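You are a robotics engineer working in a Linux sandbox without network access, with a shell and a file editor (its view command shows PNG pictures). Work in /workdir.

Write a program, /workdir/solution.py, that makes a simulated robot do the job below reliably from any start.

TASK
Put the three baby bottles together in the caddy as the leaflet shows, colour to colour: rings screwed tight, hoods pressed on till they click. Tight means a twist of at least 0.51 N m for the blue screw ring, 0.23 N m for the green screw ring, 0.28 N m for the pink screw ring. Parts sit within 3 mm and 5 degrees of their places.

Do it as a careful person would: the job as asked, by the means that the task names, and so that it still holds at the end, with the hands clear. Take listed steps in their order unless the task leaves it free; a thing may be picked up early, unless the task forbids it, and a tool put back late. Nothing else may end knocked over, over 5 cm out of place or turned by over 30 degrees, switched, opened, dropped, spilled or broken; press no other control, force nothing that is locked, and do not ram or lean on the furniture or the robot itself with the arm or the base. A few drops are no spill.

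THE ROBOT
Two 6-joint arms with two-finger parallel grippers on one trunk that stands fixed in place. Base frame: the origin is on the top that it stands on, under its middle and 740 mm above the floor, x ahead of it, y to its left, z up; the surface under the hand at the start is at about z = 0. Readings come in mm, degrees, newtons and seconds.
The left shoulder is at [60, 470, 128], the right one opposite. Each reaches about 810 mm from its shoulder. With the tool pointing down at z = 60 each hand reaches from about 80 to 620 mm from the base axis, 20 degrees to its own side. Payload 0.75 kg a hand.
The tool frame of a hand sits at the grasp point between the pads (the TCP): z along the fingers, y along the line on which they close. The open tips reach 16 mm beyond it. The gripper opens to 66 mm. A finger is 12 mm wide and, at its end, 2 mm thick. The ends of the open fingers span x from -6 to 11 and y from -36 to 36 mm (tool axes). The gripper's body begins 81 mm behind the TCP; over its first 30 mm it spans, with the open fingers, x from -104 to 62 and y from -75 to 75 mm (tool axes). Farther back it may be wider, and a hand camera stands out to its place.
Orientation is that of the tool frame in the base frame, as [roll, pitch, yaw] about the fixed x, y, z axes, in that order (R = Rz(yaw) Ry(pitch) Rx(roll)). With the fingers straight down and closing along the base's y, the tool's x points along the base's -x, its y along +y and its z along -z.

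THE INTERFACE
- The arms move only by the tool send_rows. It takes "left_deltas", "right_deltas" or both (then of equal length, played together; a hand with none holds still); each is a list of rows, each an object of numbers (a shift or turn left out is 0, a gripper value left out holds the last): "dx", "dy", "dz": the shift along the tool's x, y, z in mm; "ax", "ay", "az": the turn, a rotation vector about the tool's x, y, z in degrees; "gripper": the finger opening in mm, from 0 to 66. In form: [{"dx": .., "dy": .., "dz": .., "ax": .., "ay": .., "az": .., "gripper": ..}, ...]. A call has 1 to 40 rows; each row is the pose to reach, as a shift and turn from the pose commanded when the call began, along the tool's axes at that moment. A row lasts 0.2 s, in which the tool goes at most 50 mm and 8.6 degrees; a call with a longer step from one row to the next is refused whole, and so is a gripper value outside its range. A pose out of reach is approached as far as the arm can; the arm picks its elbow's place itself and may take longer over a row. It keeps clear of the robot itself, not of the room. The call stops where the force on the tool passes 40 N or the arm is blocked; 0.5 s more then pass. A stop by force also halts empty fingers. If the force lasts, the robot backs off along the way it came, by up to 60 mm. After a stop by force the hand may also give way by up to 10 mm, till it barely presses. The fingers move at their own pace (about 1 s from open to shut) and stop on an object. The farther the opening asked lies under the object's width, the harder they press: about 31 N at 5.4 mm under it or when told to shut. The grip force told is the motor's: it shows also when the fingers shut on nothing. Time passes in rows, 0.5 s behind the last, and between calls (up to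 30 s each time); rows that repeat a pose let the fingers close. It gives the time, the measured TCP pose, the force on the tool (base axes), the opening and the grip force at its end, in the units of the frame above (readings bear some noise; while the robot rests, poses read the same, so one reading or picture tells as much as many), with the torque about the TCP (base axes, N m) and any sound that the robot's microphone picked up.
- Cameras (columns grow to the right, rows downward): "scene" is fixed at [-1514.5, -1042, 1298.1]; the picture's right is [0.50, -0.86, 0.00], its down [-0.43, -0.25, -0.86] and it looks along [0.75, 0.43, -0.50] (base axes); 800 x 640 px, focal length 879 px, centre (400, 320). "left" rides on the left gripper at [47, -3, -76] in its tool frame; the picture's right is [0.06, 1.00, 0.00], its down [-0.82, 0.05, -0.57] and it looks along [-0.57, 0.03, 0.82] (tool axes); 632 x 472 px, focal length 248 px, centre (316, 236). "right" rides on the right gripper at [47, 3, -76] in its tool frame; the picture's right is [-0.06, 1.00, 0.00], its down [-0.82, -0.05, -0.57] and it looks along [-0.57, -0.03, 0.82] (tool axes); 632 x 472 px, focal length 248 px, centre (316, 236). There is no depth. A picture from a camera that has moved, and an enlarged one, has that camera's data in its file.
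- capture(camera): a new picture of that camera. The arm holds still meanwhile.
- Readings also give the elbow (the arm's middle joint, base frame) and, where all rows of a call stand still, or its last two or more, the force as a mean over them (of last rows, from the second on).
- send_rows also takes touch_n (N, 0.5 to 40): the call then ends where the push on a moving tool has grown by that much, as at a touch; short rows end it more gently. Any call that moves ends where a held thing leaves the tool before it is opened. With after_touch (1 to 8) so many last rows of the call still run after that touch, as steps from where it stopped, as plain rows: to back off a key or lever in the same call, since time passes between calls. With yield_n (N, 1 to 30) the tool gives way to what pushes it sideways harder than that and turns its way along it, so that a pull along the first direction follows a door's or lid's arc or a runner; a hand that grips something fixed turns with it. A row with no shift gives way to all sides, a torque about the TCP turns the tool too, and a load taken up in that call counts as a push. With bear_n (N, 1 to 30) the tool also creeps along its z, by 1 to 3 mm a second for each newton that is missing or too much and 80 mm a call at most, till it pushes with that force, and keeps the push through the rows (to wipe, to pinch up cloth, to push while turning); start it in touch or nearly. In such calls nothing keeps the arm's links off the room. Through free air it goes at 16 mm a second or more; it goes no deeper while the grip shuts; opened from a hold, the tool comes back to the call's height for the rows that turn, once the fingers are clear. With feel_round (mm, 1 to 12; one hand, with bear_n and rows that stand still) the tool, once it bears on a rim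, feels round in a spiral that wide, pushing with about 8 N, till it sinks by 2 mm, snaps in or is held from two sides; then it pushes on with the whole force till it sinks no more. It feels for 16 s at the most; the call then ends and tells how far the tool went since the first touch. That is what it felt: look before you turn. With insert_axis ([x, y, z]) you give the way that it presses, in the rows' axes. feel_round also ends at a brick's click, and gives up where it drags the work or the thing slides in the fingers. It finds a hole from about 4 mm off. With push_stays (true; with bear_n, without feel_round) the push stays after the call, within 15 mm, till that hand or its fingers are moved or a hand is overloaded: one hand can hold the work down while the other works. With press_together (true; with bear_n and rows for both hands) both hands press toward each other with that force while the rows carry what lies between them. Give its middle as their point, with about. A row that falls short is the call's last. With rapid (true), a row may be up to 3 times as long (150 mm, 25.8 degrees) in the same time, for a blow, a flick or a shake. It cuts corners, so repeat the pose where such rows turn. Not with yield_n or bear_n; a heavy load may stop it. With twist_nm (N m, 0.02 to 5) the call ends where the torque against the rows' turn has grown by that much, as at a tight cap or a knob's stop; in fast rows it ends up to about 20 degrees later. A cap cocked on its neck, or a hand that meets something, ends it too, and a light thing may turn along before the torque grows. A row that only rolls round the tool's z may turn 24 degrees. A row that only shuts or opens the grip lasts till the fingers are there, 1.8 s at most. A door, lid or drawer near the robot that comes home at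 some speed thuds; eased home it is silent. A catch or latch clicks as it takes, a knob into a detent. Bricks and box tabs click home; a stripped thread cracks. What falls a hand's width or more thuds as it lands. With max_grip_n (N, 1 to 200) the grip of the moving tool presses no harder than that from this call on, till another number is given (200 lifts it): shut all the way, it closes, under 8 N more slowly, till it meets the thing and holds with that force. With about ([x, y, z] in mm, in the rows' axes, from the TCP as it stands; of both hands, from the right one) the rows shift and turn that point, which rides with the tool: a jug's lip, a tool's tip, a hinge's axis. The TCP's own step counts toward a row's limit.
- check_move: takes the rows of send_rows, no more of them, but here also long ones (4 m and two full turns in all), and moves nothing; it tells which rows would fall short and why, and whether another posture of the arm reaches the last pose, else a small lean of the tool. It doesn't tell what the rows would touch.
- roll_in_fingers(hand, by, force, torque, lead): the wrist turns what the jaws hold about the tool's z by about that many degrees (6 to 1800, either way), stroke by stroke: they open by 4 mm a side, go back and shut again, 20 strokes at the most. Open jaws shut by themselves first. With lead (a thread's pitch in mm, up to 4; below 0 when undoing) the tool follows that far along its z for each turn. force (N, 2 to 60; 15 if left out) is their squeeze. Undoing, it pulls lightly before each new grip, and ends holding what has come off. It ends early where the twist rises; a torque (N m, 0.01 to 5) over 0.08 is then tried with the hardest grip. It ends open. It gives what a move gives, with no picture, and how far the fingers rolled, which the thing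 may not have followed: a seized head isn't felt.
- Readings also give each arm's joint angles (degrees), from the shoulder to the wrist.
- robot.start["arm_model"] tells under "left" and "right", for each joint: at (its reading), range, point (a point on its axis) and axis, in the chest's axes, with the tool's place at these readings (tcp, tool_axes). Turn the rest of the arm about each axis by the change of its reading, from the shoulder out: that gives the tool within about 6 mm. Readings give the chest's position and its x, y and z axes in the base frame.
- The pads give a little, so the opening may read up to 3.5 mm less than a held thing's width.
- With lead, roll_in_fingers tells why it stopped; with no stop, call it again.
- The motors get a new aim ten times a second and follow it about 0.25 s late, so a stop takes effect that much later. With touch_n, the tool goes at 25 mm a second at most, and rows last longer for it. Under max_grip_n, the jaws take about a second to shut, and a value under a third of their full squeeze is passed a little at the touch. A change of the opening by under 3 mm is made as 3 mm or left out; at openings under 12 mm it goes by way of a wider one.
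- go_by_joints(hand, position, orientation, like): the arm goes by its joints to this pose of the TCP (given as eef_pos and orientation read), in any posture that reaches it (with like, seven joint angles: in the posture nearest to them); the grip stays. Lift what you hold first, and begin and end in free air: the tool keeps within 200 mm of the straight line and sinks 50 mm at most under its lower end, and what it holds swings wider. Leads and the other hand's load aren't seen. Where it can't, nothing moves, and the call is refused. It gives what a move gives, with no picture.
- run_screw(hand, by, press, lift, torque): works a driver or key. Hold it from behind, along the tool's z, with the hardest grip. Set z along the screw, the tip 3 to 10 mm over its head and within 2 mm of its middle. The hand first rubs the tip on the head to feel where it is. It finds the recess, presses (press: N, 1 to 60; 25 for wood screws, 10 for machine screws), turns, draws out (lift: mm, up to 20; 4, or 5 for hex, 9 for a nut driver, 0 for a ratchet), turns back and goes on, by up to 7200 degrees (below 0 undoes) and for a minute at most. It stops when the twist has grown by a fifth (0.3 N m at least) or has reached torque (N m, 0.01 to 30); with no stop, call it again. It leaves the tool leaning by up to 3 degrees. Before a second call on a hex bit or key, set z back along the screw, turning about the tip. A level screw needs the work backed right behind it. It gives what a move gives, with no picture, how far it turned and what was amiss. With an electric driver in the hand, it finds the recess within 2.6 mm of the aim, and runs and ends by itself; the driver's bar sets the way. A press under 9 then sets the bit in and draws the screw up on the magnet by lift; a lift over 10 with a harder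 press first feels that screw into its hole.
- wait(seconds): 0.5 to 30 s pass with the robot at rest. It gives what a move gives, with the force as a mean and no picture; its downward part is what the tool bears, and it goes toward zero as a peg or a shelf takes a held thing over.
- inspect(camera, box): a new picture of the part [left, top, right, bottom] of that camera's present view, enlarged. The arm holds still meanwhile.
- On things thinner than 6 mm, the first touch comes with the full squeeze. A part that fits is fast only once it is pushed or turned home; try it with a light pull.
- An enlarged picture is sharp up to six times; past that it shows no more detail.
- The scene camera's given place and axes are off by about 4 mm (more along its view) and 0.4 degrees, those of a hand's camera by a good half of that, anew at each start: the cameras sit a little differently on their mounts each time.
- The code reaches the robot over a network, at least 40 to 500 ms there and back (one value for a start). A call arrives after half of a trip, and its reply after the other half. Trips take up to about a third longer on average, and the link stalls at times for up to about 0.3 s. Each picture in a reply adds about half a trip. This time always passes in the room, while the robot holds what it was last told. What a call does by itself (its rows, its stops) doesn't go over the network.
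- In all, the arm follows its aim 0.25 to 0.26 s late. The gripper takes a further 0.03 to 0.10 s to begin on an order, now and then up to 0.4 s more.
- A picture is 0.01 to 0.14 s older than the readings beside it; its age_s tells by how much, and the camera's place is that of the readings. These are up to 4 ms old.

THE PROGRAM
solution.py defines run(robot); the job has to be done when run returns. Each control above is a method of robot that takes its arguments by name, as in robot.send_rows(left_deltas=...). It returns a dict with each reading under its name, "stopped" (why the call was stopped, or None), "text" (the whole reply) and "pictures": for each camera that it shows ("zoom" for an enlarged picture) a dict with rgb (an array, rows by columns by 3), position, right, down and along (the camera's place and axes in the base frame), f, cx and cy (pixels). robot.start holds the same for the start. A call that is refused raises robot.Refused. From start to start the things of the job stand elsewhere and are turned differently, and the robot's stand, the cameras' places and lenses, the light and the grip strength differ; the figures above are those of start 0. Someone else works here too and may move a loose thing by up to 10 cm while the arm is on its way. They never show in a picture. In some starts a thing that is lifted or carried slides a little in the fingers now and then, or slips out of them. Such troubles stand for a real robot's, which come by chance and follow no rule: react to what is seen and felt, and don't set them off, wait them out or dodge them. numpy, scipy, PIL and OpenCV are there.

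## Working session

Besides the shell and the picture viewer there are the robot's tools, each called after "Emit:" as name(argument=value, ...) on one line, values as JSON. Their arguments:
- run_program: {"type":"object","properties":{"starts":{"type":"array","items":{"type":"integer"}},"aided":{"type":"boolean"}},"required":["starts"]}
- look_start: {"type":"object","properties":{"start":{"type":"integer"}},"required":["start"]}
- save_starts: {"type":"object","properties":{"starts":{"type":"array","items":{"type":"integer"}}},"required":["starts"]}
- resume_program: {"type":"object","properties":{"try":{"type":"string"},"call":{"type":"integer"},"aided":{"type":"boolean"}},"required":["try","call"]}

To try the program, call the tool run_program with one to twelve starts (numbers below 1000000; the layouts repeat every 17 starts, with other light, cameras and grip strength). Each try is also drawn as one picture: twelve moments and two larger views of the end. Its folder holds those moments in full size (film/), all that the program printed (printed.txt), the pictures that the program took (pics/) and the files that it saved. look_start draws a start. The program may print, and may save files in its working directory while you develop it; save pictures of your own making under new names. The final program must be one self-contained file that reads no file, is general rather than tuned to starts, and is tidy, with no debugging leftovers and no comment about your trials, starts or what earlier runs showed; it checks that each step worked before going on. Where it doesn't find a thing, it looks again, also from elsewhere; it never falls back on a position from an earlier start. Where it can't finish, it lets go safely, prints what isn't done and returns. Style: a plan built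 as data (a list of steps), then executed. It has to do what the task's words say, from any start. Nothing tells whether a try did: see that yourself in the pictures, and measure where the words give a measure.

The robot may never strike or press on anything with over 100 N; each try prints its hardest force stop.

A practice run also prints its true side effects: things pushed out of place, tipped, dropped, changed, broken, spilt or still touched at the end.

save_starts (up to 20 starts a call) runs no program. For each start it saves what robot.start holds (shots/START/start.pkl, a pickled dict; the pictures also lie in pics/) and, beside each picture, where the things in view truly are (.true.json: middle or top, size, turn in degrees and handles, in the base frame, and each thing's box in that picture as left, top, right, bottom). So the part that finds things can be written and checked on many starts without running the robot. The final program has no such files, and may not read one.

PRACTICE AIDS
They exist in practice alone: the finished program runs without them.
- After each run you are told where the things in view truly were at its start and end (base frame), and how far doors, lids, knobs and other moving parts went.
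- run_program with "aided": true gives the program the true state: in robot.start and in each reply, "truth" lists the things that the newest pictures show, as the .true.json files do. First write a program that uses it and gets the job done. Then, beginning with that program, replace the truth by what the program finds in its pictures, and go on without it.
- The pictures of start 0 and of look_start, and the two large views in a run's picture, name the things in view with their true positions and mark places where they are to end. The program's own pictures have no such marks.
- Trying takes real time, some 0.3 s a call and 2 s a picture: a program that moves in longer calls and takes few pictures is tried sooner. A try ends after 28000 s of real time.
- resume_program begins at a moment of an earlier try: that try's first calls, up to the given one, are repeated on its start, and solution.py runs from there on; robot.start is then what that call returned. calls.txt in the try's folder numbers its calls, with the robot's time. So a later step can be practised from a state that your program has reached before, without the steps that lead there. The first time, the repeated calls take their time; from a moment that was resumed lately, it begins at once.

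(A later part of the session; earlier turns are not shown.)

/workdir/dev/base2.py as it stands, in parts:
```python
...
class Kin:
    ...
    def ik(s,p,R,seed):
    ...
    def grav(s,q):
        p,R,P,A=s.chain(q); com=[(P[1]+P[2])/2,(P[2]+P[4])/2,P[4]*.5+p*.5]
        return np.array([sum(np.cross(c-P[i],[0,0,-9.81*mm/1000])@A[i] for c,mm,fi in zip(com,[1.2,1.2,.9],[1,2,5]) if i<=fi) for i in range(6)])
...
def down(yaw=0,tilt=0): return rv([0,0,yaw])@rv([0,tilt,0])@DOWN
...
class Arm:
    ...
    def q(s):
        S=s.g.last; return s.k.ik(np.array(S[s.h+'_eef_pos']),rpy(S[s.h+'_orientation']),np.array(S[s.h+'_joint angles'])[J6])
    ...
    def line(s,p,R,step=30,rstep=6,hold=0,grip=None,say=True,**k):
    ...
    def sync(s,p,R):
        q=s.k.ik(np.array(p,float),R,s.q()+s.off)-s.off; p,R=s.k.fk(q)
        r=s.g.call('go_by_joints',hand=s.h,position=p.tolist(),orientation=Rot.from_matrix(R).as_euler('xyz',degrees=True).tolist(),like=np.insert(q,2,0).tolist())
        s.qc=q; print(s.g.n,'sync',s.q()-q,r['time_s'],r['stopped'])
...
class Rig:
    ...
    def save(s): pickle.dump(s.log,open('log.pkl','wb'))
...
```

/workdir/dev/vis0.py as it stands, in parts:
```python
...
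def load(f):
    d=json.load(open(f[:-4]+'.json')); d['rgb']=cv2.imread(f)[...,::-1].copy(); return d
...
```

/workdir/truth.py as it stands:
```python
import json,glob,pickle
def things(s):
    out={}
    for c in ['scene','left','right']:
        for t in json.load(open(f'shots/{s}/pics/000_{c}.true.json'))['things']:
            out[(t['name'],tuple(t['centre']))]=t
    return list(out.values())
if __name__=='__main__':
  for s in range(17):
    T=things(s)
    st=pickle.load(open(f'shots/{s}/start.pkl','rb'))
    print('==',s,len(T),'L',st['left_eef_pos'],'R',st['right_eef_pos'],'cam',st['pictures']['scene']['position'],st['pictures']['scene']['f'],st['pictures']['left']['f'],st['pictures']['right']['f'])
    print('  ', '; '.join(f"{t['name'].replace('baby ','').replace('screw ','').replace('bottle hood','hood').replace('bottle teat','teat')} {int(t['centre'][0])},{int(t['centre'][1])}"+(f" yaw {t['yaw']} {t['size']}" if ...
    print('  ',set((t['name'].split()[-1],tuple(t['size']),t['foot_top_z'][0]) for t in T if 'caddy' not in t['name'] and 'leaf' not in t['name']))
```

```bash
cd /workdir; python3 truth.py | cut -c1-600; cat runs/008_start14/printed.txt | head -60
```

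```text
== 0 14 L [334.6, 251.5, 217.4] R [348.1, -68.3, 215.0] cam [-1514.5 -1042.   1298.1] 879.2 248.4 248.4
   blue bottle 404,-413; green bottle 567,-233; pink bottle 398,-95; bottle caddy 179,64 yaw -94.0 [250.0, 78.0, 34.0]; blue hood 328,-192; green hood 241,-318; pink hood 88,-339; bottle leaflet 641,96 yaw -94.0 [420.0, 193.0, 265.0]; blue ring 321,123; green ring 330,293; pink ring 215,333; teat 111,308; teat 437,55; teat 416,457
   {('hood', (51.0, 51.0, 51.0), 0.0), ('ring', (49.0, 49.0, 16.0), 0.0), ('bottle', (50.0, 50.0, 106.0), 0.0), ('teat', (34.0, 34.0, 39.0), 0.0)}
== 1 14 L [289.7, 21.7, 259.1] R [313.7, -276.9, 257.7] cam [-2160.   -918.5  1437.7] 879.2 248.4 248.4
   blue bottle 211,-388; green bottle 262,0; pink bottle 318,-408; bottle caddy 410,-120 yaw 82.0 [250.0, 78.0, 34.0]; blue hood 186,-604; green hood 528,-329; pink hood 341,-550; bottle leaflet 618,-64 yaw -83.0 [420.0, 193.0, 265.0]; blue ring 274,-247; green ring 107,146; pink ring 347,287; teat 350,200; teat 432,118; teat 188,33
   {('hood', (51.0, 51.0, 51.0), 0.0), ('ring', (49.0, 49.0, 16.0), 0.0), ('bottle', (50.0, 50.0, 106.0), 0.0), ('teat', (34.0, 34.0, 39.0), 0.0)}
== 2 14 L [335.6, 113.9, 216.1] R [324.3, -143.1, 249.6] cam [-1394.2 -1473.7  1339. ] 879.2 248.4 248.4
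   blue bottle 68,-242; green bottle 293,-240; pink bottle 380,-363; bottle caddy 329,-37 yaw -89.0 [250.0, 78.0, 34.0]; blue hood 211,37; green hood 315,-468; pink hood 172,-257; bottle leaflet 621,75 yaw -96.0 [420.0, 193.0, 265.0]; blue ring 436,10; green ring 390,170; pink ring 212,126; teat 422,284; teat 303,145; teat 243,321
   {('hood', (51.0, 51.0, 51.0), 0.0), ('ring', (49.0, 49.0, 16.0), 0.0), ('bottle', (50.0, 50.0, 106.0), 0.0), ('teat', (34.0, 34.0, 39.0), 0.0)}
== 3 14 L [326.6, 137.2, 216.0] R [342.3, -90.4, 215.2] cam [-98.6  -1.3 645.1] 313.6 248.4 248.4
   blue bottle 278,-378; green bottle 383,-159; pink bottle 52,-313; bottle caddy 273,-8 yaw -1.0 [250.0, 78.0, 34.0]; blue hood 289,-166; green hood 365,-418; pink hood 565,-250; bottle leaflet 611,34 yaw -93.0 [420.0, 193.0, 265.0]; blue ring 417,101; green ring 284,135; pink ring 328,219; teat 429,282; teat 219,300; teat 175,386
   {('hood', (51.0, 51.0, 51.0), 0.0), ('ring', (49.0, 49.0, 16.0), 0.0), ('bottle', (50.0, 50.0, 106.0), 0.0), ('teat', (34.0, 34.0, 39.0), 0.0)}
== 4 14 L [311.2, 279.4, 307.2] R [289.4, -11.7, 214.5] cam [-2139.1 -1180.1  1475.9] 879.2 248.4 248.4
   blue bottle 147,-326; green bottle 152,-87; pink bottle 490,-343; bottle caddy 331,24 yaw 106.0 [250.0, 78.0, 34.0]; blue hood 413,-214; green hood 302,-164; pink hood 272,-244; bottle leaflet 554,125 yaw -88.0 [420.0, 193.0, 265.0]; blue ring 224,227; green ring 280,494; pink ring 204,124; teat 344,334; teat 477,420; teat 312,245
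   {('hood', (51.0, 51.0, 51.0), 0.0), ('ring', (49.0, 49.0, 16.0), 0.0), ('bottle', (50.0, 50.0, 106.0), 0.0), ('teat', (34.0, 34.0, 39.0), 0.0)}
== 5 13 L [378.0, 179.4, 215.1] R [335.9, -112.0, 214.5] cam [-2601.4 -1514.8  1200.4] 879.2 248.4 248.4
   blue bottle 443,-196; green bottle 381,-305; pink bottle 383,-416; bottle caddy 326,41 yaw -92.0 [250.0, 78.0, 34.0]; blue hood 229,-108; green hood 180,-191; pink hood 293,-210; bottle leaflet 621,123 yaw -100.0 [420.0, 193.0, 265.0]; green ring 442,78; pink ring 425,314; teat 213,8; teat 279,407; teat 358,469
   {('hood', (51.0, 51.0, 51.0), 0.0), ('ring', (49.0, 49.0, 16.0), 0.0), ('bottle', (50.0, 50.0, 106.0), 0.0), ('teat', (34.0, 34.0, 39.0), 0.0)}
== 6 14 L [375.0, 185.4, 216.3] R [342.3, -91.4, 242.9] cam [-95.4   3.4 646.2] 314.1 248.4 248.4
   blue bottle 288,-187; green bottle 322,-86; pink bottle 230,-85; bottle caddy 195,26 yaw -13.0 [250.0, 78.0, 34.0]; blue hood 197,143; green hood 152,-266; pink hood 108,-149; bottle leaflet 575,49 yaw -101.0 [420.0, 193.0, 265.0]; blue ring 344,363; green ring 369,124; pink ring 287,169; teat 97,305; teat 432,434; teat 115,141
   {('hood', (51.0, 51.0, 51.0), 0.0), ('ring', (49.0, 49.0, 16.0), 0.0), ('bottle', (50.0, 50.0, 106.0), 0.0), ('teat', (34.0, 34.0, 39.0), 0.0)}
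== 7 14 L [351.3, 46.2, 213.0] R [349.6, -339.9, 312.4] cam [-96.4 -17.9 649.3] 349.5 248.4 248.4
   blue bottle 273,-349; green bottle 382,-330; pink bottle 309,-522; bottle caddy 318,-127 yaw -98.0 [250.0, 78.0, 34.0]; blue hood 434,-480; green hood 224,-466; pink hood 69,-232; bottle leaflet 622,-141 yaw -85.0 [420.0, 193.0, 265.0]; blue ring 252,187; green ring 159,-11; pink ring 449,172; teat 202,-137; teat 436,-170; teat 217,272
   {('hood', (51.0, 51.0, 51.0), 0.0), ('ring', (49.0, 49.0, 16.0), 0.0), ('bottle', (50.0, 50.0, 106.0), 0.0), ('teat', (34.0, 34.0, 39.0), 0.0)}
== 8 14 L [307.3, 176.5, 271.5] R [396.5, -470.1, 269.1] cam [-92.2  -0.7 651.1] 364.6 248.4 248.4
   blue bottle 186,-220; green bottle 377,-104; pink bottle 157,-364; bottle caddy 191,-36 yaw 21.0 [250.0, 78.0, 34.0]; blue hood 210,164; green hood 306,-291; pink hood 506,-252; bottle leaflet 608,52 yaw -84.0 [420.0, 193.0, 265.0]; blue ring 303,288; green ring 212,296; pink ring 407,214; teat 399,19; teat 377,528; teat 223,390
   {('hood', (51.0, 51.0, 51.0), 0.0), ('ring', (49.0, 49.0, 16.0), 0.0), ('bottle', (50.0, 50.0, 106.0), 0.0), ('teat', (34.0, 34.0, 39.0), 0.0)}
== 9 14 L [325.0, 141.4, 268.6] R [335.7, -112.8, 215.1] cam [-1371.7 -1056.9  1507.5] 879.2 248.4 248.4
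   blue bottle 427,-244; green bottle 130,-202; pink bottle 245,-244; bottle caddy 327,-43 yaw -93.0 [250.0, 78.0, 34.0]; blue hood 175,-81; green hood 213,-458; pink hood 515,-369; bottle leaflet 580,-39 yaw -89.0 [420.0, 193.0, 265.0]; blue ring 361,301; green ring 104,271; pink ring 295,142; teat 340,215; teat 216,15; teat 407,417
   {('hood', (51.0, 51.0, 51.0), 0.0), ('ring', (49.0, 49.0, 16.0), 0.0), ('bottle', (50.0, 50.0, 106.0), 0.0), ('teat', (34.0, 34.0, 39.0), 0.0)}
== 10 14 L [282.3, 68.1, 267.2] R [399.6, -259.0, 216.4] cam [-1503.5  -942.1  1580.6] 879.2 248.4 248.4
   blue bottle 280,-212; green bottle 271,-361; pink bottle 352,-364; bottle caddy 272,-91 yaw -176.0 [250.0, 78.0, 34.0]; blue hood 377,39; green hood 499,-263; pink hood 59,-131; bottle leaflet 577,89 yaw -99.0 [420.0, 193.0, 265.0]; blue ring 318,353; green ring 114,234; pink ring 141,348; teat 304,37; teat 217,257; teat 345,280
   {('hood', (51.0, 51.0, 51.0), 0.0), ('ring', (49.0, 49.0, 16.0), 0.0), ('bottle', (50.0, 50.0, 106.0), 0.0), ('teat', (34.0, 34.0, 39.0), 0.0)}
== 11 13 L [304.6, 181.1, 288.7] R [326.8, -137.1, 216.7] cam [-2404.5  -671.7  1471.1] 879.2 248.4 248.4
   blue bottle 97,-64; green bottle 332,183; pink bottle 450,-261; bottle caddy 323,-52 yaw 95.0 [250.0, 78.0, 34.0]; blue hood 50,-269; green hood 453,-367; pink hood 235,-338; bottle leaflet 614,137 yaw -91.0 [420.0, 193.0, 265.0]; blue ring 101,300; green ring 419,419; pink ring 409,320; teat 291,297; teat 411,36
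   {('hood', (51.0, 51.0, 51.0), 0.0), ('ring', (49.0, 49.0, 16.0), 0.0), ('bottle', (50.0, 50.0, 106.0), 0.0), ('teat', (34.0, 34.0, 39.0), 0.0)}
== 12 13 L [352.1, 38.6, 213.9] R [395.4, -469.8, 210.2] cam [-1317.7 -2409.9  1414.5] 879.2 248.4 248.4
   blue bottle 429,-331; green bottle 330,-265; pink bottle 240,-346; bottle caddy 265,-31 yaw 172.0 [250.0, 78.0, 34.0]; blue hood 344,-173; green hood 193,-468; pink hood 367,-470; bottle leaflet 632,2 yaw -84.0 [420.0, 193.0, 265.0]; blue ring 326,84; green ring 439,235; pink ring 240,286; teat 454,394; teat 202,108
   {('hood', (51.0, 51.0, 51.0), 0.0), ('ring', (49.0, 49.0, 16.0), 0.0), ('bottle', (50.0, 50.0, 106.0), 0.0), ('teat', (34.0, 34.0, 39.0), 0.0)}
== 13 14 L [328.7, 299.2, 295.9] R [289.9, -4.1, 214.4] cam [-1951.3  -847.5  1490.7] 879.2 248.4 248.4
   blue bottle 283,-308; green bottle 263,-187; pink bottle 511,-331; bottle caddy 204,47 yaw -21.0 [250.0, 78.0, 34.0]; blue hood 357,-121; green hood 122,-274; pink hood 430,41; bottle leaflet 605,73 yaw -90.0 [420.0, 193.0, 265.0]; blue ring 414,131; green ring 236,198; pink ring 427,211; teat 162,235; teat 239,344; teat 353,456
   {('hood', (51.0, 51.0, 51.0), 0.0), ('ring', (49.0, 49.0, 16.0), 0.0), ('bottle', (50.0, 50.0, 106.0), 0.0), ('teat', (34.0, 34.0, 39.0), 0.0)}
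== 14 14 L [348.3, 64.0, 214.1] R [339.6, -244.0, 216.6] cam [-92.6 -12.5 651.8] 411.3 248.4 248.4
   blue bottle 330,-273; green bottle 176,-80; pink bottle 435,-298; bottle caddy 332,-25 yaw -94.0 [250.0, 78.0, 34.0]; blue hood 229,-277; green hood 364,-540; pink hood 346,-369; bottle leaflet 602,36 yaw -94.0 [420.0, 193.0, 265.0]; blue ring 397,216; green ring 432,102; pink ring 418,372; teat 256,233; teat 197,5; teat 230,109
   {('hood', (51.0, 51.0, 51.0), 0.0), ('ring', (49.0, 49.0, 16.0), 0.0), ('bottle', (50.0, 50.0, 106.0), 0.0), ('teat', (34.0, 34.0, 39.0), 0.0)}
== 15 14 L [351.4, 46.2, 215.2] R [271.6, -227.7, 334.2] cam [-1233.7 -1141.8  1409. ] 879.2 248.4 248.4
   blue bottle 172,-347; green bottle 410,-313; pink bottle 364,-496; bottle caddy 362,-118 yaw 144.0 [250.0, 78.0, 34.0]; blue hood 565,-385; green hood 269,-444; pink hood 161,-211; bottle leaflet 634,-71 yaw -84.0 [420.0, 193.0, 265.0]; blue ring 248,97; green ring 185,-60; pink ring 73,-68; teat 400,104; teat 345,241; teat 549,214
   {('hood', (51.0, 51.0, 51.0), 0.0), ('ring', (49.0, 49.0, 16.0), 0.0), ('bottle', (50.0, 50.0, 106.0), 0.0), ('teat', (34.0, 34.0, 39.0), 0.0)}
== 16 14 L [286.4, 49.1, 269.9] R [343.6, -334.0, 293.5] cam [-97.8 -28.  651.6] 377.9 248.4 248.4
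   blue bottle 38,-271; green bottle 324,-304; pink bottle 374,-493; bottle caddy 307,-118 yaw 101.0 [250.0, 78.0, 34.0]; blue hood 202,-622; green hood 310,-398; pink hood 420,-409; bottle leaflet 608,-204 yaw -92.0 [420.0, 193.0, 265.0]; blue ring 440,-24; green ring 373,134; pink ring 67,-89; teat 456,154; teat 190,-206; teat 312,223
   {('hood', (51.0, 51.0, 51.0), 0.0), ('ring', (49.0, 49.0, 16.0), 0.0), ('bottle', (50.0, 50.0, 106.0), 0.0), ('teat', (34.0, 34.0, 39.0), 0.0)}
1 sync [ 0.03  1.39 -0.15  0.14  0.03 -0.07] 1.9 None
2 sync [ 0.21  1.79 -0.16 -0.25 -0.03  0.26] 2.9 None
3 r [ 332.55 -270.68  190.  ] err [-0.91 -0.47 -4.73] [-0.49  0.8  -0.28] F [2.4, 1.2, 5.6] [-0.15, 0.27, 0.01]  
4 r [ 435. -298.  190.] err [-1.09 -0.04 -7.3 ] [-0.39  1.12  0.09] F [-12.9, -6.0, -5.9] [0.07, -0.2, 0.01]  
5 r [ 435. -298.  135.] err [-0.87 -1.42 -5.17] [-0.55  0.83 -0.05] F [2.6, 2.0, 4.8] [0.0, 0.25, 0.0]  
10 settled 4 [-0.39 -0.52 -5.19]
12 r [ 435. -298.   78.] err [-2.67 -0.99 -6.68] [-0.47  1.07  0.3 ] F [3.0, 1.0, 5.1] [-0.2, 0.21, 0.0]  
17 settled 4 [-0.37 -0.87 -4.58]
18 grip 48.6 32.3  
      pink baby bottle [435.0, -298.0, 53.0] yaw -64.0 tilt 0 [0.0, 106.0]
19 r [ 435. -298.  198.] err [ -0.86  -0.43 -10.59] [-0.59  1.21 -0.13] F [-0.6, -0.1, -7.6] [0.02, -0.26, 0.02]  
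      pink baby bottle [434.0, -298.0, 167.0] yaw -64.0 tilt 1 [114.0, 220.0]
21 r [ 326.14 -108.8   198.  ] err [ -0.04  -3.37 -10.25] [-1.04  0.61  0.1 ] F [-9.5, -13.0, -7.1] [0.28, -0.17, 0.02]  
22 r [ 326.14 -108.8   126.  ] err [-2.56 -2.   -7.98] [-0.91  0.94 -0.18] F [2.2, 2.0, 4.4] [-0.19, 0.24, 0.01]  
27 settled 4 [-1.16 -0.05 -4.76]
      pink baby bottle [325.0, -108.0, 100.0] yaw -64.0 tilt 0 [47.0, 153.0]
33 settled 4 [-0.49 -0.36 -3.86]
      pink baby bottle [327.0, -109.0, 101.0] yaw -64.0 tilt 0 [48.0, 154.0]
34 r [ 327.28 -109.59  114.  ] err [-1.56 -1.59 -3.66] [-0.4   0.36  0.07] F [2.2, 2.2, 6.2] [-0.33, 0.12, 0.0]  
      pink baby bottle [326.0, -110.0, 89.0] yaw -64.0 tilt 0 [36.0, 142.0]
35 r [ 327.28 -109.59  106.  ] err [-1.43 -0.32 -8.07] [-0.89  0.66 -0.09] F [2.1, 3.7, 5.3] [-0.08, 0.29, -0.01]  
      pink baby bottle [326.0, -109.0, 77.0] yaw -64.0 tilt 1 [23.0, 130.0]
36 r [ 327.28 -109.59   98.  ] err [-1.47 -0.72 -4.96] [-0.59  0.47  0.13] F [7.0, 10.0, 2.7] [-0.18, 0.22, 0.0]  
      pink baby bottle [326.0, -109.0, 72.0] yaw -64.0 tilt 0 [19.0, 125.0]
37 r [ 327.28 -109.59   92.  ] err [-1.1  -0.41 -1.95] [-0.28  0.18 -0.05] F [4.5, 7.4, 3.5] [-0.24, 0.32, 0.03]  
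      pink baby bottle [327.0, -109.0, 69.0] yaw -64.0 tilt 0 [15.0, 122.0]
38 r [ 327.28 -109.59   86.  ] err [-1.33 -1.03 -1.76] [-0.48  0.48  0.07] F [-1.1, -0.3, 14.3] [-0.32, 0.17, 0.07]  
      pink baby bottle [327.0, -110.0, 63.0] yaw -64.0 tilt 0 [10.0, 116.0]
39 r [ 327.28 -109.59   80.  ] err [-0.45 -0.52  3.94] [-0.18  0.28 -0.13] F [-0.5, 1.1, 21.8] [-0.33, 0.31, 0.04]  
      pink baby bottle [327.0, -109.0, 63.0] yaw -65.0 tilt 1 [9.0, 116.0]
40 r [ 327.28 -109.59   72.  ] err [-0.9  -0.29  7.57] [ 0.23 -0.4   0.31] F [-1.1, 1.5, 25.1] [-0.2, 0.48, 0.1]  
      pink baby bottle [327.0, -109.0, 63.0] yaw -67.0 tilt 1 [9.0, 117.0]
41 r [ 327.28 -109.59   64.  ] err [-1.34  0.8  12.05] [ 0.53 -0.29  0.32] F [-4.3, -4.0, 26.8] [-0.63, 0.22, 0.25]  
      pink baby bottle [326.0, -108.0, 63.0] yaw -68.0 tilt 0 [10.0, 116.0]
      bottle caddy [332.0, -25.0, 17.0] yaw -94.0 tilt 0 [0.0, 34.0]
42 r [ 325.94 -108.79   76.05] err [-0.29 -0.6  -0.68] [-0.05  0.09  0.4 ] F [-2.8, -5.2, 4.1] [0.28, -0.18, 0.04]  
      pink baby bottle [326.0, -108.0, 63.0] yaw -88.0 tilt 0 [10.0, 116.0]
      bottle caddy [332.0, -25.0, 17.0] yaw -94.0 tilt 0 [0.0, 34.0]
43 r [ 325.94 -108.79   88.05] err [-0.41 -1.39 -7.56] [-0.93  0.28  0.08] F [-2.0, -4.1, -7.1] [0.37, -0.2, 0.03]  
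      pink baby bottle [326.0, -109.0, 68.0] yaw -89.0 tilt 1 [15.0, 122.0]
      bottle caddy [332.0, -25.0, 17.0] yaw -94.0 tilt 0 [0.0, 34.0]
44 r [ 325.94 -108.79   73.05] err [ 0.69 -1.12  0.79] [-0.09  0.19 -0.9 ] F [-0.1, -0.2, 17.7] [-0.23, -0.07, -0.13]  
      pink baby bottle [327.0, -109.0, 63.0] yaw -73.0 tilt 0 [10.0, 116.0]
      bottle caddy [332.0, -25.0, 17.0] yaw -94.0 tilt 0 [0.0, 34.0]
45 grip 65.6 0.0  
      pink baby bottle [327.0, -109.0, 63.0] yaw -73.0 tilt 0 [10.0, 116.0]
46 r [ 325.94 -108.79  200.  ] err [  0.25  -0.66 -11.16] [-1.28  0.7   0.07] F [0.4, -2.2, -7.4] [0.31, -0.1, 0.0]  
      pink baby bottle [327.0, -109.0, 63.0] yaw -73.0 tilt 0 [10.0, 116.0]
48 r [ 326.19 -109.45  190.  ] err [-0.69 -0.8  -0.06] [-0.21  0.2   0.19] F [-3.7, -6.2, -4.3] [0.25, -0.14, -0.03]  
49 r [176. -80. 190.] err [-0.09 -0.66 -8.99] [-1.39  0.59 -0.1 ] F [5.3, 15.8, 3.2] [-0.31, 0.03, -0.01]  
50 r [176. -80. 135.] err [-1.49 -1.76 -5.85] [-1.21  0.31  0.26] F [1.5, 3.0, 6.1] [-0.23, 0.16, -0.01]  
55 settled 4 [-0.91 -0.46 -4.87]
57 r [176. -80. 104.] err [-0.27 -2.05 -5.74] [-1.2   0.13 -0.1 ] F [0.6, 2.3, 5.3] [-0.3, 0.18, -0.06]  
62 settled 4 [-0.29 -0.66 -4.85]
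63 grip 33.0 32.2  
      green baby bottle [175.0, -78.0, 53.0] yaw -135.0 tilt 0 [0.0, 106.0]
64 r [176. -80. 224.] err [ 1.17  0.12 -9.06] [-1.27  0.18 -0.26] F [-3.9, -11.1, -8.1] [0.25, -0.16, 0.0]  
      green baby bottle [176.0, -80.0, 160.0] yaw -136.0 tilt 1 [107.0, 214.0]
66 r [332. -25. 224.] err [ -0.63   0.05 -10.85] [-1.07  0.93 -0.05] F [-12.0, -20.0, -10.0] [0.07, -0.19, -0.09]  
67 r [332. -25. 152.] err [ -0.04  -0.86 -14.51] [-1.57  0.65  0.02] F [14.7, 21.6, 4.4] [-0.16, 0.17, -0.03]  
```

View /workdir/start0/pics/000_scene.png

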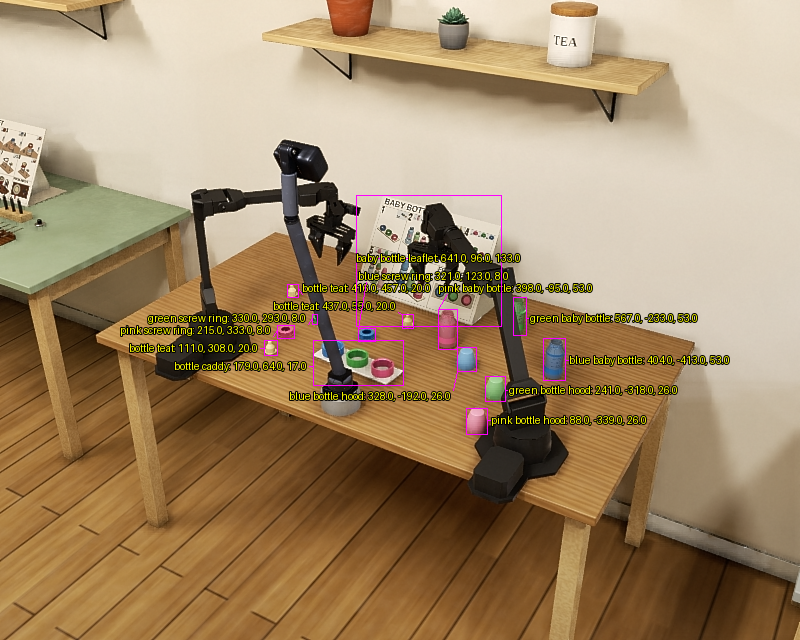

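```bash
cd /workdir; cat > dev/fr.py <<'E'
import sys,pickle,numpy as np
sys.path.insert(0,'/workdir/dev')
from base2 import *
for run in sys.argv[1:]:
    L=pickle.load(open(run+'/log.pkl','rb'))
    for h in('left','right'):
        k=Kin(h); D=[l for l in L if l.get('h')==h and not l['reply']['stopped']]
        if len(D)<8: continue
        print(run,h,len(D))
        for j in range(6):
            X=[];y=[]
            for l in D:
                qs=np.array([l['qc0']]+list(l['qs'])); d=l['q'][j]-l['q0'][j]
                dd=np.diff(qs[:,j]); 
                if abs(d)<.8 or (np.sign(dd[abs(dd)>.01][-1:])!=np.sign(d)).any(): continue
                g=k.grav(l['q'])[j]; s=np.sign(d)
                X.append([1,g,-s,-s*abs(g)]); y.append(l['q'][j]-qs[-1,j])
            X=np.array(X);y=np.array(y)
            if len(y)<6: continue
            w=np.linalg.solve(X.T@X+1e-2*np.eye(4),X.T@y); r=y-X@w
            print(j,len(y),w.round(3),'g',X[:,1].min().round(1),X[:,1].max().round(1),'res',r.std().round(3),abs(r).max().round(2))
E
python3 dev/fr.py runs/007_start3 runs/007_start14 runs/008_start14; ls runs/*; 
```

```text
runs/002_start1:
pics

runs/003_start14:
calls.txt
film
film.png
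pics
printed.txt
solution.py

runs/004_start14:
calls.txt
film
film.png
log.pkl
pics
pnp.pkl
printed.txt
solution.py

runs/005_start2:
calls.txt
film
film.png
log.pkl
pics
printed.txt
solution.py

runs/006_start14:
calls.txt
film
film.png
log.pkl
pics
printed.txt
solution.py

runs/006_start2:
calls.txt
film
film.png
log.pkl
pics
printed.txt
solution.py

runs/007_start14:
film
film.png
pics
printed.txt
solution.py

runs/007_start3:
calls.txt
film
film.png
log.pkl
pics
printed.txt
solution.py

runs/008_start14:
calls.txt
film
film.png
log.pkl
pics
printed.txt
solution.py

runs/009_start2:
calls.txt
film
film.png
log.pkl
pics
printed.txt
solution.py

runs/010_start2:
calls.txt
film
film.png
log.pkl
pics
printed.txt
solution.pyTraceback (most recent call last):
  File "/workdir/dev/fr.py", line 5, in <module>
    L=pickle.load(open(run+'/log.pkl','rb'))
                  ~~~~^^^^^^^^^^^^^^^^^^^^^
FileNotFoundError: [Errno 2] No such file or directory: 'runs/007_start14/log.pkl'
```

```bash
cd /workdir; python3 dev/fr.py runs/008_start14; python3 - <<'E'
import pickle
L=pickle.load(open('runs/007_start3/log.pkl','rb'))
print(len(L)); print(L[5].keys()); print(L[5]['reply']['text']); print(L[5]['reply'].keys())
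E
sed -n '/^def run/,$p' runs/007_start3/solution.py; sed -n '/^def run/,$p' runs/008_start14/solution.py
```

```text
runs/008_start14 right 81
1 16 [ 0.91 -0.01 -1.3   0.29] g 5.6 10.5 res 0.615 1.77
2 28 [ 5.78 -1.33  1.96 -0.35] g 4.0 4.5 res 1.005 3.62
4 30 [ 0.32 15.8   0.35 -2.67] g -0.0 0.1 res 0.363 1.12
5 8 [-0.09 -0.    0.49 -0.  ] g -0.0 0.0 res 0.234 0.54
42
dict_keys(['n', 'name', 'args', 'state', 'reply'])
time_s: 7.5
left_eef_pos: [303.1, 398.3, 273.9]
left_orientation: [179.7, -1.0, -179.9]
left_contact_force: [7.5, -2.0, 3.5]
left_torque: [-0.04, -0.17, 0.01]
left_finger_gap: 66.0
left_grasp_force: 0.0
left_joint angles: [16.4, -18.7, 0.0, 100.6, 0.0, 99.2, 16.5]
left_elbow: [22.0, 481.1, 431.2]
right_eef_pos: [330.1, -101.4, 181.4]
right_orientation: [-178.7, -0.6, -180.0]
right_contact_force: [-2.2, -3.1, -6.8]
right_torque: [0.31, -0.07, 0.0]
right_finger_gap: 66.0
right_grasp_force: 0.0
right_joint angles: [53.9, 20.8, 0.0, 70.4, -0.2, 90.2, 53.9]
right_elbow: [156.0, -338.9, 387.1]
right joints allow a turn about the tool's z of: [120.0, -220.0]
chest position: [-0.0, -0.1, 128.0]
chest axes: [[1.0, 0.0, 0.0], [0.0, 1.0, 0.0], [0.0, 0.0, 1.0]]
head pan, tilt: [-1.2, 64.8]
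dict_keys(['stopped', 'text', 'time_s', 'left_eef_pos', 'left_orientation', 'left_contact_force', 'left_torque', 'left_finger_gap', 'left_grasp_force', 'left_joint angles', 'left_elbow', 'right_eef_pos', 'right_orientation', 'right_contact_force', 'right_torque', 'right_finger_gap', 'right_grasp_force', 'right_joint angles', 'right_elbow', "right joints allow a turn about the tool's z of", 'chest position', 'chest axes', 'head pan, tilt', 'truth'])
def run(robot):
    g=Rig(robot); L=Arm(g,'left'); A=Arm(g,'right')
    L.sync([300,400,280],down())
    A.sync([300,-250,280],down())
    rng=np.random.default_rng(0)
    for P in ([330,-100,230],[200,-300,230],[400,-400,230],[300,0,230]):
        p=np.array(P,float)
        A.line(p,down()); A.line(p,down())
        p=p-[0,0,40]; A.line(p,down(),step=10); A.line(p,down())
        for i in range(4):
            p=p+rng.normal(0,1.5,3); A.line(p,down(),hold=i%2)
        p=p-[0,0,20]; A.line(p,down(),step=4)
        p=p+[0,0,60]; A.line(p,down(),step=20)
    g.save()
def run(robot):
  g=Rig(robot)
  try:
    L=Arm(g,'left',[0.06,-1.02,1.18,0.96,-1.43,-0.37]); A=Arm(g,'right',[0.59,0.28,0,-1.5,-0.25,0.7])
    L.sync([300,400,280],down()); A.sync([330,-273,220],down())
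    e=np.array([np.cos(np.radians(-94)),np.sin(np.radians(-94)),0]); cup={c:np.array([332,-25,0])+e*84*i for c,i in(('blue',-1),('green',0),('pink',1))}
    Z=np.array([0,0,1.])
    for col,P,yaw in (('pink',[435,-298,0],0),('green',[176,-80,0],60)):
        P=np.array(P,float); R=down(yaw)
        A.line(np.r_[A.pose()[0][:2],190],A.pose()[1]); A.line(P+190*Z,R); A.line(P+135*Z,R); A.settle(P+135*Z,R); g.call('capture',camera='right')
        z=78 if col=='pink' else 104
        A.line(P+z*Z,R,step=12); A.settle(P+z*Z,R); A.grip(0); g.show(col+' baby')
        A.line(P+(z+120)*Z,R,step=20); g.show(col+' baby'); g.call('capture',camera='right')
        T=cup[col]+(z+48)*Z; A.line(cup[col]+(z+120)*Z,R); A.line(T,R,step=15); A.settle(T,R)
        c=g.show(col+' baby'); g.call('capture',camera='right')
        T[:2]+=(cup[col]-c)[:2]; A.settle(T,R); g.show(col+' baby')
        for d in (12,20,28,34,40,46,54,62):
            A.line(T-d*Z,R,step=4); g.show(col+' baby')
        g.show('caddy')
        p,R1=A.pose(); A.line(p,rz(-20)@R1); g.show(col+' baby'); g.show('caddy')
        A.line(p+12*Z,rz(-20)@R1,step=4); g.show(col+' baby'); g.show('caddy')
        A.line(p-3*Z,R1,step=4); g.show(col+' baby'); g.show('caddy')
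        A.grip(66); g.show(col+' baby'); A.line(np.r_[p[:2],200],R1,step=20); g.show(col+' baby'); g.call('capture',camera='right')
  finally: g.save()
```

```bash
cd /workdir; cat dev/base2.py > solution.py; cat >> solution.py <<'E'
def run(robot):
  g=Rig(robot)
  try:
    L=Arm(g,'left'); A=Arm(g,'right')
    L.sync([300,400,280],down()); A.sync([300,-400,280],down())
    rng=np.random.default_rng(0)
    for arm,sy in((L,1),(A,-1)):
        n=0
        while n<14:
            p=np.array([rng.uniform(150,420),sy*rng.uniform(-50,520),rng.uniform(200,230)]); R=down(rng.uniform(-50,50)-sy*40)
            if np.linalg.norm(p[:2]-arm.k.S[:2])<200 or np.hypot(*p[:2])<260: continue
            try: arm.k.ik(p+[0,0,20],R,arm.q())
            except ValueError: continue
            n+=1
            arm.line(p,R,say=False)
            p=p-[0,0,45]; arm.line(p,R,step=rng.choice([5,12,25]),say=False)
            for i in range(2):
                p=p+rng.normal(0,2,3); arm.line(p,R,say=False)
            p=p+[0,0,45]; arm.line(p,R,step=rng.choice([5,12,25]),say=False)
        arm.line([300,sy*400,280],down())
  finally: g.save()
E
```

```text
(no output)
```

Emit:
run_program(starts=[14,3])

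```text
start 14: the program ran to its end; ended at 230 s after 144 calls; force stops 0; side effects: none; picture: runs/011_start14/film.png
truly, at the start (base frame, mm): bottle caddy middle [332.0, -25.0, 17.0], turned -94.0 degrees; blue baby bottle middle [330.0, -273.0, 53.0], turned 10.0 degrees; bottle teat middle [256.0, 233.0, 20.0], turned -163.0 degrees; green baby bottle middle [176.0, -80.0, 53.0], turned -137.0 degrees; bottle teat middle [197.0, 5.0, 20.0], turned 69.0 degrees; pink baby bottle middle [435.0, -298.0, 53.0], turned -64.0 degrees; bottle teat middle [230.0, 109.0, 20.0], turned -54.0 degrees; blue screw ring middle [397.0, 216.0, 8.0], turned 137.0 degrees; blue bottle hood middle [229.0, -277.0, 26.0], turned -165.0 degrees; green screw ring middle [432.0, 102.0, 8.0], turned 38.0 degrees; green bottle hood middle [364.0, -540.0, 26.0], turned -125.0 degrees; pink screw ring middle [418.0, 372.0, 8.0], turned -166.0 degrees; pink bottle hood middle [346.0, -369.0, 26.0], turned 48.0 degrees; baby bottle leaflet middle [602.0, 36.0, 133.0], turned -94.0 degrees
truly, at the end (base frame, mm): bottle caddy middle [332.0, -25.0, 17.0], turned -94.0 degrees; blue baby bottle middle [330.0, -273.0, 53.0], turned 10.0 degrees; bottle teat middle [256.0, 233.0, 20.0], turned -163.0 degrees; green baby bottle middle [176.0, -80.0, 53.0], turned -137.0 degrees; bottle teat middle [197.0, 5.0, 20.0], turned 69.0 degrees; pink baby bottle middle [435.0, -298.0, 53.0], turned -64.0 degrees; bottle teat middle [230.0, 109.0, 20.0], turned -54.0 degrees; blue screw ring middle [397.0, 216.0, 8.0], turned 137.0 degrees; blue bottle hood middle [229.0, -277.0, 26.0], turned -165.0 degrees; green screw ring middle [432.0, 102.0, 8.0], turned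 38.0 degrees; green bottle hood middle [364.0, -540.0, 26.0], turned -125.0 degrees; pink screw ring middle [418.0, 372.0, 8.0], turned -166.0 degrees; pink bottle hood middle [346.0, -369.0, 26.0], turned 48.0 degrees
1 sync [ 0.02  1.43 -0.17  0.2   0.14  0.05] 2.0 None
2 sync [ 0.28  1.24 -0.05  0.01 -0.46  0.18] 3.3 None
73 l [300. 400. 280.] err [-0.5 -1.3 -4. ] [-0.1  0.6 -0.2] F [-8.0, 2.6, -8.7] [0.01, -0.31, 0.04]  
144 r [ 300. -400.  280.] err [-1.2  1.5 -3.6] [-0.1  0.5  0.3] F [-1.1, -0.2, -7.7] [0.17, -0.29, 0.03]

start 3: the program ran to its end; ended at 213 s after 144 calls; force stops 0; side effects: none; picture: runs/011_start3/film.png
truly, at the start (base frame, mm): bottle caddy middle [273.0, -8.0, 17.0], turned -1.0 degrees; blue baby bottle middle [278.0, -378.0, 53.0], turned 47.0 degrees; bottle teat middle [429.0, 282.0, 20.0], turned 145.0 degrees; green baby bottle middle [383.0, -159.0, 53.0], turned -60.0 degrees; bottle teat middle [219.0, 300.0, 20.0], turned 3.0 degrees; pink baby bottle middle [52.0, -313.0, 53.0], turned 37.0 degrees; bottle teat middle [175.0, 386.0, 20.0], turned -20.0 degrees; blue screw ring middle [417.0, 101.0, 8.0], turned -160.0 degrees; blue bottle hood middle [289.0, -166.0, 26.0], turned 155.0 degrees; green screw ring middle [284.0, 135.0, 8.0], turned 54.0 degrees; green bottle hood middle [365.0, -418.0, 26.0], turned 71.0 degrees; pink screw ring middle [328.0, 219.0, 8.0], turned 153.0 degrees; pink bottle hood middle [565.0, -250.0, 26.0], turned 148.0 degrees; baby bottle leaflet middle [611.0, 34.0, 133.0], turned -93.0 degrees
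truly, at the end (base frame, mm): bottle caddy middle [273.0, -8.0, 17.0], turned -1.0 degrees; blue baby bottle middle [278.0, -378.0, 53.0], turned 47.0 degrees; bottle teat middle [429.0, 282.0, 20.0], turned 145.0 degrees; green baby bottle middle [383.0, -159.0, 53.0], turned -60.0 degrees; bottle teat middle [219.0, 300.0, 20.0], turned 3.0 degrees; pink baby bottle middle [52.0, -313.0, 53.0], turned 37.0 degrees; bottle teat middle [175.0, 386.0, 20.0], turned -20.0 degrees; blue screw ring middle [417.0, 101.0, 8.0], turned -160.0 degrees; blue bottle hood middle [289.0, -166.0, 26.0], turned 155.0 degrees; green screw ring middle [284.0, 135.0, 8.0], turned 54.0 degrees; green bottle hood middle [365.0, -418.0, 26.0], turned 71.0 degrees; pink screw ring middle [328.0, 219.0, 8.0], turned 153.0 degrees; pink bottle hood middle [565.0, -250.0, 26.0], turned 148.0 degrees
1 sync [ 0.25  1.39 -0.14  0.04 -0.42  0.25] 1.5 None
2 sync [ 0.13  1.29 -0.24  0.   -0.33  0.03] 3.1 None
73 l [300. 400. 280.] err [-1.  -1.6 -4.4] [ 0.   0.6 -0.2] F [-7.7, 1.6, -7.5] [-0.05, -0.38, 0.05]  
144 r [ 300. -400.  280.] err [-0.4  0.7 -2.6] [-0.1  0.3  0.4] F [0.7, 0.2, -7.4] [0.0, -0.32, -0.04]
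```

```bash
cd /workdir; cat > dev/fr.py <<'E'
import sys,pickle,numpy as np
sys.path.insert(0,'/workdir/dev')
from base2 import *
for run in sys.argv[1:]:
    L=pickle.load(open(run+'/log.pkl','rb'))
    for h in('left','right'):
        k=Kin(h); D=[l for l in L if l.get('h')==h and not l['reply']['stopped']]
        if len(D)<8: continue
        print(run,h,len(D))
        for j in range(6):
            X=[];y=[];V=[]
            for l in D:
                qs=np.array([l['qc0']]+list(l['qs'])); d=l['q'][j]-l['q0'][j]
                dd=np.diff(qs[:,j]); 
                if abs(d)<.3 or np.sign(dd[-1])!=np.sign(d): continue
                g=k.grav(l['q'])[j]; s=np.sign(d)
                X.append([1,g,-s,-s*abs(g),s*min(abs(dd[-1]),3)]); y.append(l['q'][j]-qs[-1,j])
            X=np.array(X);y=np.array(y)
            if len(y)<6: continue
            w=np.linalg.solve(X.T@X+np.diag([.01,1,.01,1,.01]),X.T@y); r=y-X@w
            print(j,len(y),np.array2string(w,precision=3),'g',X[:,1].min().round(1),X[:,1].max().round(1),'res',r.std().round(3),abs(r).max().round(2))
E
python3 dev/fr.py runs/011_start14 runs/011_start3
python3 - <<'E'
import sys,pickle,numpy as np
sys.path.insert(0,'/workdir/dev')
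from base2 import *
L=pickle.load(open('runs/011_start14/log.pkl','rb'))
k=Kin('right')
for l in L[73:120]:
    qs=np.array([l['qc0']]+list(l['qs']))
    print(l['n'],len(qs)-1,'dq',(l['q']-l['q0']),'last',(qs[-1]-qs[-2]),'e',l['q']-qs[-1],k.grav(l['q'])[1].round(1))
E
```

```text
runs/011_start14 left 71
0 31 [ 0.     0.    -0.     0.    -0.116] g 0.0 0.0 res 0.125 0.29
1 41 [ 0.291  0.111  0.526  0.057 -0.079] g 2.3 10.4 res 0.161 0.37
2 55 [-0.182  0.127  0.371  0.026 -0.044] g 4.2 4.4 res 0.23 0.57
3 17 [ 0.03  -0.002  0.054 -0.002  0.003] g -0.0 0.0 res 0.076 0.21
4 55 [ 0.042 -0.01   0.105 -0.008 -0.098] g -0.0 -0.0 res 0.159 0.51
5 32 [-0.011  0.     0.051 -0.    -0.08 ] g -0.0 0.0 res 0.165 0.39
runs/011_start14 right 71
0 31 [-0.035  0.     0.055  0.    -0.109] g 0.0 0.0 res 0.15 0.43
1 46 [ 0.435  0.086  0.329  0.086 -0.101] g 3.0 8.4 res 0.129 0.33
2 50 [-0.169  0.138  0.475 -0.008 -0.098] g 4.2 4.4 res 0.23 0.63
3 15 [ 0.015 -0.001  0.021 -0.001 -0.015] g -0.0 0.0 res 0.068 0.15
4 51 [-0.018 -0.008  0.234  0.007 -0.087] g -0.0 -0.0 res 0.178 0.45
5 39 [-0.014  0.    -0.006 -0.    -0.099] g -0.0 0.0 res 0.169 0.43
runs/011_start3 left 71
0 32 [-0.015  0.     0.118  0.    -0.05 ] g 0.0 0.0 res 0.155 0.34
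1 38 [ 0.228  0.122  0.563  0.067 -0.041] g 2.3 10.4 res 0.146 0.33
2 59 [ 0.33  -0.001  0.647 -0.052 -0.073] g 4.2 4.4 res 0.229 0.6
3 35 [-0.002 -0.004  0.039 -0.004  0.037] g -0.0 0.0 res 0.085 0.19
4 51 [ 0.103 -0.013  0.248 -0.002 -0.08 ] g -0.0 -0.0 res 0.194 0.38
5 42 [ 0.009 -0.     0.015 -0.    -0.122] g -0.0 0.0 res 0.151 0.43
runs/011_start3 right 71
0 32 [-0.027  0.     0.023  0.    -0.076] g 0.0 0.0 res 0.12 0.26
1 44 [ 0.224  0.123  0.385  0.075 -0.024] g 3.0 8.5 res 0.15 0.52
2 49 [-0.113  0.119  0.667 -0.027 -0.012] g 4.2 4.4 res 0.224 0.58
3 8 [ 0.01  -0.     0.046 -0.     0.005] g -0.0 0.0 res 0.031 0.06
4 57 [ 0.008 -0.009  0.173 -0.005 -0.064] g -0.0 -0.0 res 0.207 0.52
5 43 [-0.016  0.     0.02   0.    -0.074] g -0.0 0.0 res 0.184 0.44
74 4 dq [ 19.31   9.17   1.42  -0.03 -10.34  22.1 ] last [ 4.21  2.89 -0.57 -0.1  -2.46  4.9 ] e [-0.35 -0.27  1.08  0.29  0.25 -0.46] 4.5
75 4 dq [ 0.23  1.14  7.66 -0.22 -8.75  0.26] last [ 0.05  0.21  1.74 -0.01 -2.17  0.05] e [-0.12  0.09 -0.11 -0.03  0.13 -0.2 ] 4.6
76 1 dq [-0.76  0.94 -1.    0.25  0.23 -0.91] last [-1.05  0.74 -1.82  0.4   0.59 -1.31] e [ 0.17  0.3   0.71 -0.17 -0.22  0.21] 4.7
77 1 dq [ 0.23 -0.89 -0.1  -0.27  0.32  0.28] last [ 0.43 -2.38  0.06 -0.5   0.51  0.69] e [-0.03  1.78  0.54  0.05 -0.42 -0.2 ] 4.6
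78 5 dq [-0.12 -0.58 -7.75  0.17  8.71 -0.15] last [-0.02 -0.14 -1.69  0.04  1.75 -0.  ] e [ 0.13  1.9   0.71 -0.28 -0.33  0.09] 4.6
79 7 dq [-35.09  -1.2    6.45  -0.13  -5.02 -35.27] last [-5.02  1.08 -1.36  0.06 -0.76 -5.03] e [ 0.47  0.    0.67 -0.41  0.54  0.48] 4.4
80 9 dq [-0.32  1.52  7.41  0.19 -9.04 -0.44] last [-0.04  0.16  0.74  0.02 -1.01 -0.03] e [ 0.15  0.02 -0.14 -0.15  0.23 -0.02] 4.5
81 1 dq [-0.05  1.2  -0.46 -0.1  -0.64  0.28] last [-0.01  1.34 -1.59 -0.38 -0.75  0.49] e [ 0.11 -0.12  0.98  0.13  0.34 -0.23] 4.7
82 1 dq [ 0.11 -0.29 -0.12  0.39 -0.21  0.21] last [ 0.54 -1.99  0.42  0.44 -0.21  0.26] e [-0.32  1.58  0.44  0.08  0.34 -0.28] 4.6
83 10 dq [ 0.13 -1.73 -6.49 -0.41  8.43 -0.18] last [ 0.02 -0.14 -0.75 -0.03  0.86 -0.03] e [-0.14  1.5   1.05  0.16 -0.45 -0.12] 4.5
84 12 dq [ 42.32  15.25 -19.99   0.2    5.44 -29.19] last [ 2.63  2.44 -3.39 -0.01  0.89 -3.32] e [-0.39  0.09  1.21  0.11 -0.3   0.01] 6.7
85 8 dq [ 0.31  0.97  6.96 -0.26 -8.07  0.63] last [ 0.03  0.07  0.81 -0.02 -1.04  0.04] e [-0.07  0.21 -0.38  0.05  0.54  0.09] 6.7
86 1 dq [-0.23 -0.42  0.49  0.21 -0.07 -0.77] last [-0.47 -2.44  0.35  0.43  0.35 -0.74] e [ 0.17  2.23 -0.25 -0.17  0.11  0.06] 6.7
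87 1 dq [-0.6  -0.13  0.11 -0.18 -0.51 -0.57] last [-0.6   0.2  -0.23 -0.5  -0.47 -0.6 ] e [0.17 1.89 0.09 0.15 0.07 0.09] 6.6
88 11 dq [-0.09 -0.74 -7.28  0.09  8.51  0.39] last [-0.   -0.08 -0.77  0.01  0.79  0.02] e [-0.05  2.02  0.93 -0.13 -0.33 -0.01] 6.6
89 7 dq [-31.18  -4.61   5.95   0.15  -1.17 -33.98] last [-4.63  0.53 -0.8   0.08  0.13 -5.01] e [ 0.25  0.14  1.15 -0.11 -0.3   0.23] 6.0
90 4 dq [-0.25  0.91  7.12 -0.37 -8.28  0.31] last [-0.03  0.15  1.62 -0.04 -2.1   0.06] e [-0.02  0.02 -0.16  0.02  0.38  0.1 ] 6.0
91 1 dq [ 0.23  0.09 -0.09  0.31 -0.28  0.06] last [ 0.57 -1.83 -0.77  0.49 -0.2   0.34] e [-0.36  1.95  0.51 -0.17  0.29 -0.17] 6.0
92 1 dq [ 0.1  -0.04 -0.48 -0.3  -0.   -0.24] last [-0.04  0.68 -0.67 -0.5  -0.   -0.53] e [-0.21  1.23  0.71  0.03  0.29  0.11] 6.0
93 4 dq [ 0.1  -0.47 -7.33  0.23  8.6   0.56] last [ 0.01 -0.15 -2.02  0.05  2.11  0.05] e [-0.07  1.82  0.77 -0.24 -0.06  0.11] 6.0
94 7 dq [ 1.33  1.52 -1.99 -0.15  0.67 40.04] last [ 0.2   0.11 -0.32 -0.09  0.07  5.73] e [-0.03  0.19  0.77  0.11 -0.03 -0.19] 6.3
95 8 dq [-0.17  0.91  7.51  0.32 -8.41 -0.11] last [-0.02  0.07  0.85  0.02 -1.08 -0.02] e [ 0.05  0.13 -0.19  0.    0.5   0.16] 6.3
96 1 dq [-0.3   0.09 -0.58 -0.39  0.35 -0.23] last [-0.4  -1.54 -1.64 -0.43  0.88 -0.46] e [ 0.15  1.76  0.86  0.04 -0.02  0.38] 6.3
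97 1 dq [-0.33  0.   -0.48  0.27  0.04 -0.39] last [-0.26  0.25 -0.37  0.5  -0.37 -0.26] e [ 0.07  1.51  0.76 -0.19  0.39  0.25] 6.3
98 2 dq [ 0.01 -0.57 -7.15 -0.11  7.99  0.03] last [ 0.04 -0.43 -4.07 -0.08  4.17  0.09] e [-0.22  1.84  1.16  0.18 -0.55 -0.11] 6.3
99 11 dq [52.86 -4.47  5.76 -0.02 -1.26 41.05] last [ 4.6   1.92 -2.25 -0.06  0.27  3.52] e [-0.5  -0.42  1.37  0.18 -0.26 -0.48] 5.7
100 4 dq [ 0.37  1.43  6.88 -0.02 -8.09  0.18] last [ 0.09  0.33  1.54  0.03 -2.12  0.05] e [-0.13 -0.11 -0.12 -0.26  0.63 -0.3 ] 5.8
101 1 dq [ 0.06  0.04 -0.29  0.19 -0.14  0.42] last [ 0.1  -1.92 -1.16  0.08  0.28  0.1 ] e [-0.17  1.85  0.76 -0.15  0.22  0.02] 5.8
102 1 dq [ 0.03 -0.16  0.61  0.03 -0.35 -0.67] last [ 0.16 -0.05  1.61 -0.5  -0.56 -0.4 ] e [-0.29  1.73 -0.25  0.37  0.43 -0.25] 5.8
103 10 dq [ 0.15 -1.07 -7.18 -0.29  8.03  0.69] last [ 0.01 -0.1  -0.82 -0.01  0.83  0.05] e [-0.09  1.82  0.9  -0.01 -0.53 -0.12] 5.7
104 13 dq [-71.85  -6.18   4.54   0.25   1.93 -60.36] last [-4.89  2.74 -3.09  0.05  0.34 -4.  ] e [ 0.11  0.06  1.28 -0.16 -0.65  0.15] 4.9
105 8 dq [ 0.1   0.94  7.03 -0.27 -7.8   0.24] last [ 0.01  0.08  0.83 -0.01 -1.03  0.02] e [ 0.02  0.13 -0.42 -0.04  0.65 -0.09] 4.9
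106 1 dq [-0.06 -0.42  0.43  0.19 -0.24 -0.1 ] last [-0.24 -2.16  0.37  0.39 -0.01 -0.53] e [ 0.2   1.87 -0.36 -0.23  0.42  0.34] 4.9
107 1 dq [-0.39 -0.61  0.03 -0.03  0.3  -0.39] last [-0.5  -0.3  -1.23 -0.25  1.03 -0.5 ] e [ 0.31  1.56  0.9  -0.02 -0.32  0.46] 4.8
108 2 dq [-0.06 -0.49 -7.93  0.01  8.55 -0.06] last [-0.08 -0.39 -4.26  0.03  4.33 -0.09] e [ 0.25  1.86  0.79 -0.09 -0.37  0.4 ] 4.8
109 14 dq [ 59.31  27.14 -33.13  -0.1    6.32  45.  ] last [ 2.58  4.44 -6.53 -0.04  2.05  1.53] e [-0.13 -0.32  1.8   0.14 -0.66  0.1 ] 8.4
110 2 dq [ 0.07  0.23  7.98  0.3  -8.04 -0.73] last [-0.06 -0.11  3.64  0.05 -4.09 -0.19] e [ 0.1   1.91 -0.13 -0.06  0.51 -0.08] 8.4
111 1 dq [-0.29 -0.22  1.36 -0.2  -1.23  0.42] last [-0.33 -0.29  0.82 -0.5  -0.53  0.37] e [ 0.14  1.99  0.41  0.25 -0.19 -0.03] 8.4
112 1 dq [ 0.32 -0.02  0.03 -0.2   0.01  0.13] last [ 0.54  0.11 -0.71  0.12  0.1  -0.08] e [-0.09  1.87  1.14 -0.07 -0.29  0.19] 8.4
113 11 dq [-0.18 -0.02 -8.33  0.4   8.31 -0.18] last [-0.01  0.74 -0.97  0.02  0.83 -0.01] e [-0.07  0.4   1.48  0.01 -0.6   0.11] 8.4
114 6 dq [-21.85 -13.4   21.7   -0.21  -8.32 -36.05] last [-4.19 -1.37  2.02  0.3  -0.84 -6.55] e [ 0.38  2.09 -0.16 -0.26  0.24  0.46] 6.7
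115 4 dq [-0.21  1.14  7.02  0.08 -8.11 -0.22] last [-0.06  0.17  1.61 -0.01 -2.07 -0.05] e [ 0.17  0.2  -0.26 -0.02  0.47  0.24] 6.7
116 1 dq [-0.17  0.04 -0.55 -0.01  0.15  0.03] last [-0.   -1.34 -1.81 -0.34  0.86  0.41] e [ 0.    1.59  1.    0.31 -0.24 -0.14] 6.7
117 1 dq [ 0.59 -0.81  1.34 -0.06 -0.22  0.7 ] last [ 0.92 -1.15  2.51 -0.   -0.86  0.77] e [-0.33  1.93 -0.17  0.25  0.4  -0.21] 6.6
118 5 dq [ 0.26 -1.39 -6.77 -0.    8.16 -0.24] last [ 0.04 -0.27 -1.63  0.02  1.66 -0.02] e [-0.07  1.77  1.2   0.03 -0.3   0.01] 6.5
119 4 dq [ 11.1  -18.84  19.69  -0.02  -1.38  10.1 ] last [ 3.55 -4.58  4.04 -0.32  0.74  3.25] e [-0.42  1.56 -0.3   0.19 -0.13 -0.33] 3.9
120 9 dq [ 0.29  1.98  7.25 -0.09 -8.74  0.12] last [ 0.03  0.19  0.75  0.01 -1.01  0.  ] e [-0.11  0.23 -0.35 -0.17  0.46 -0.03] 4.0
```

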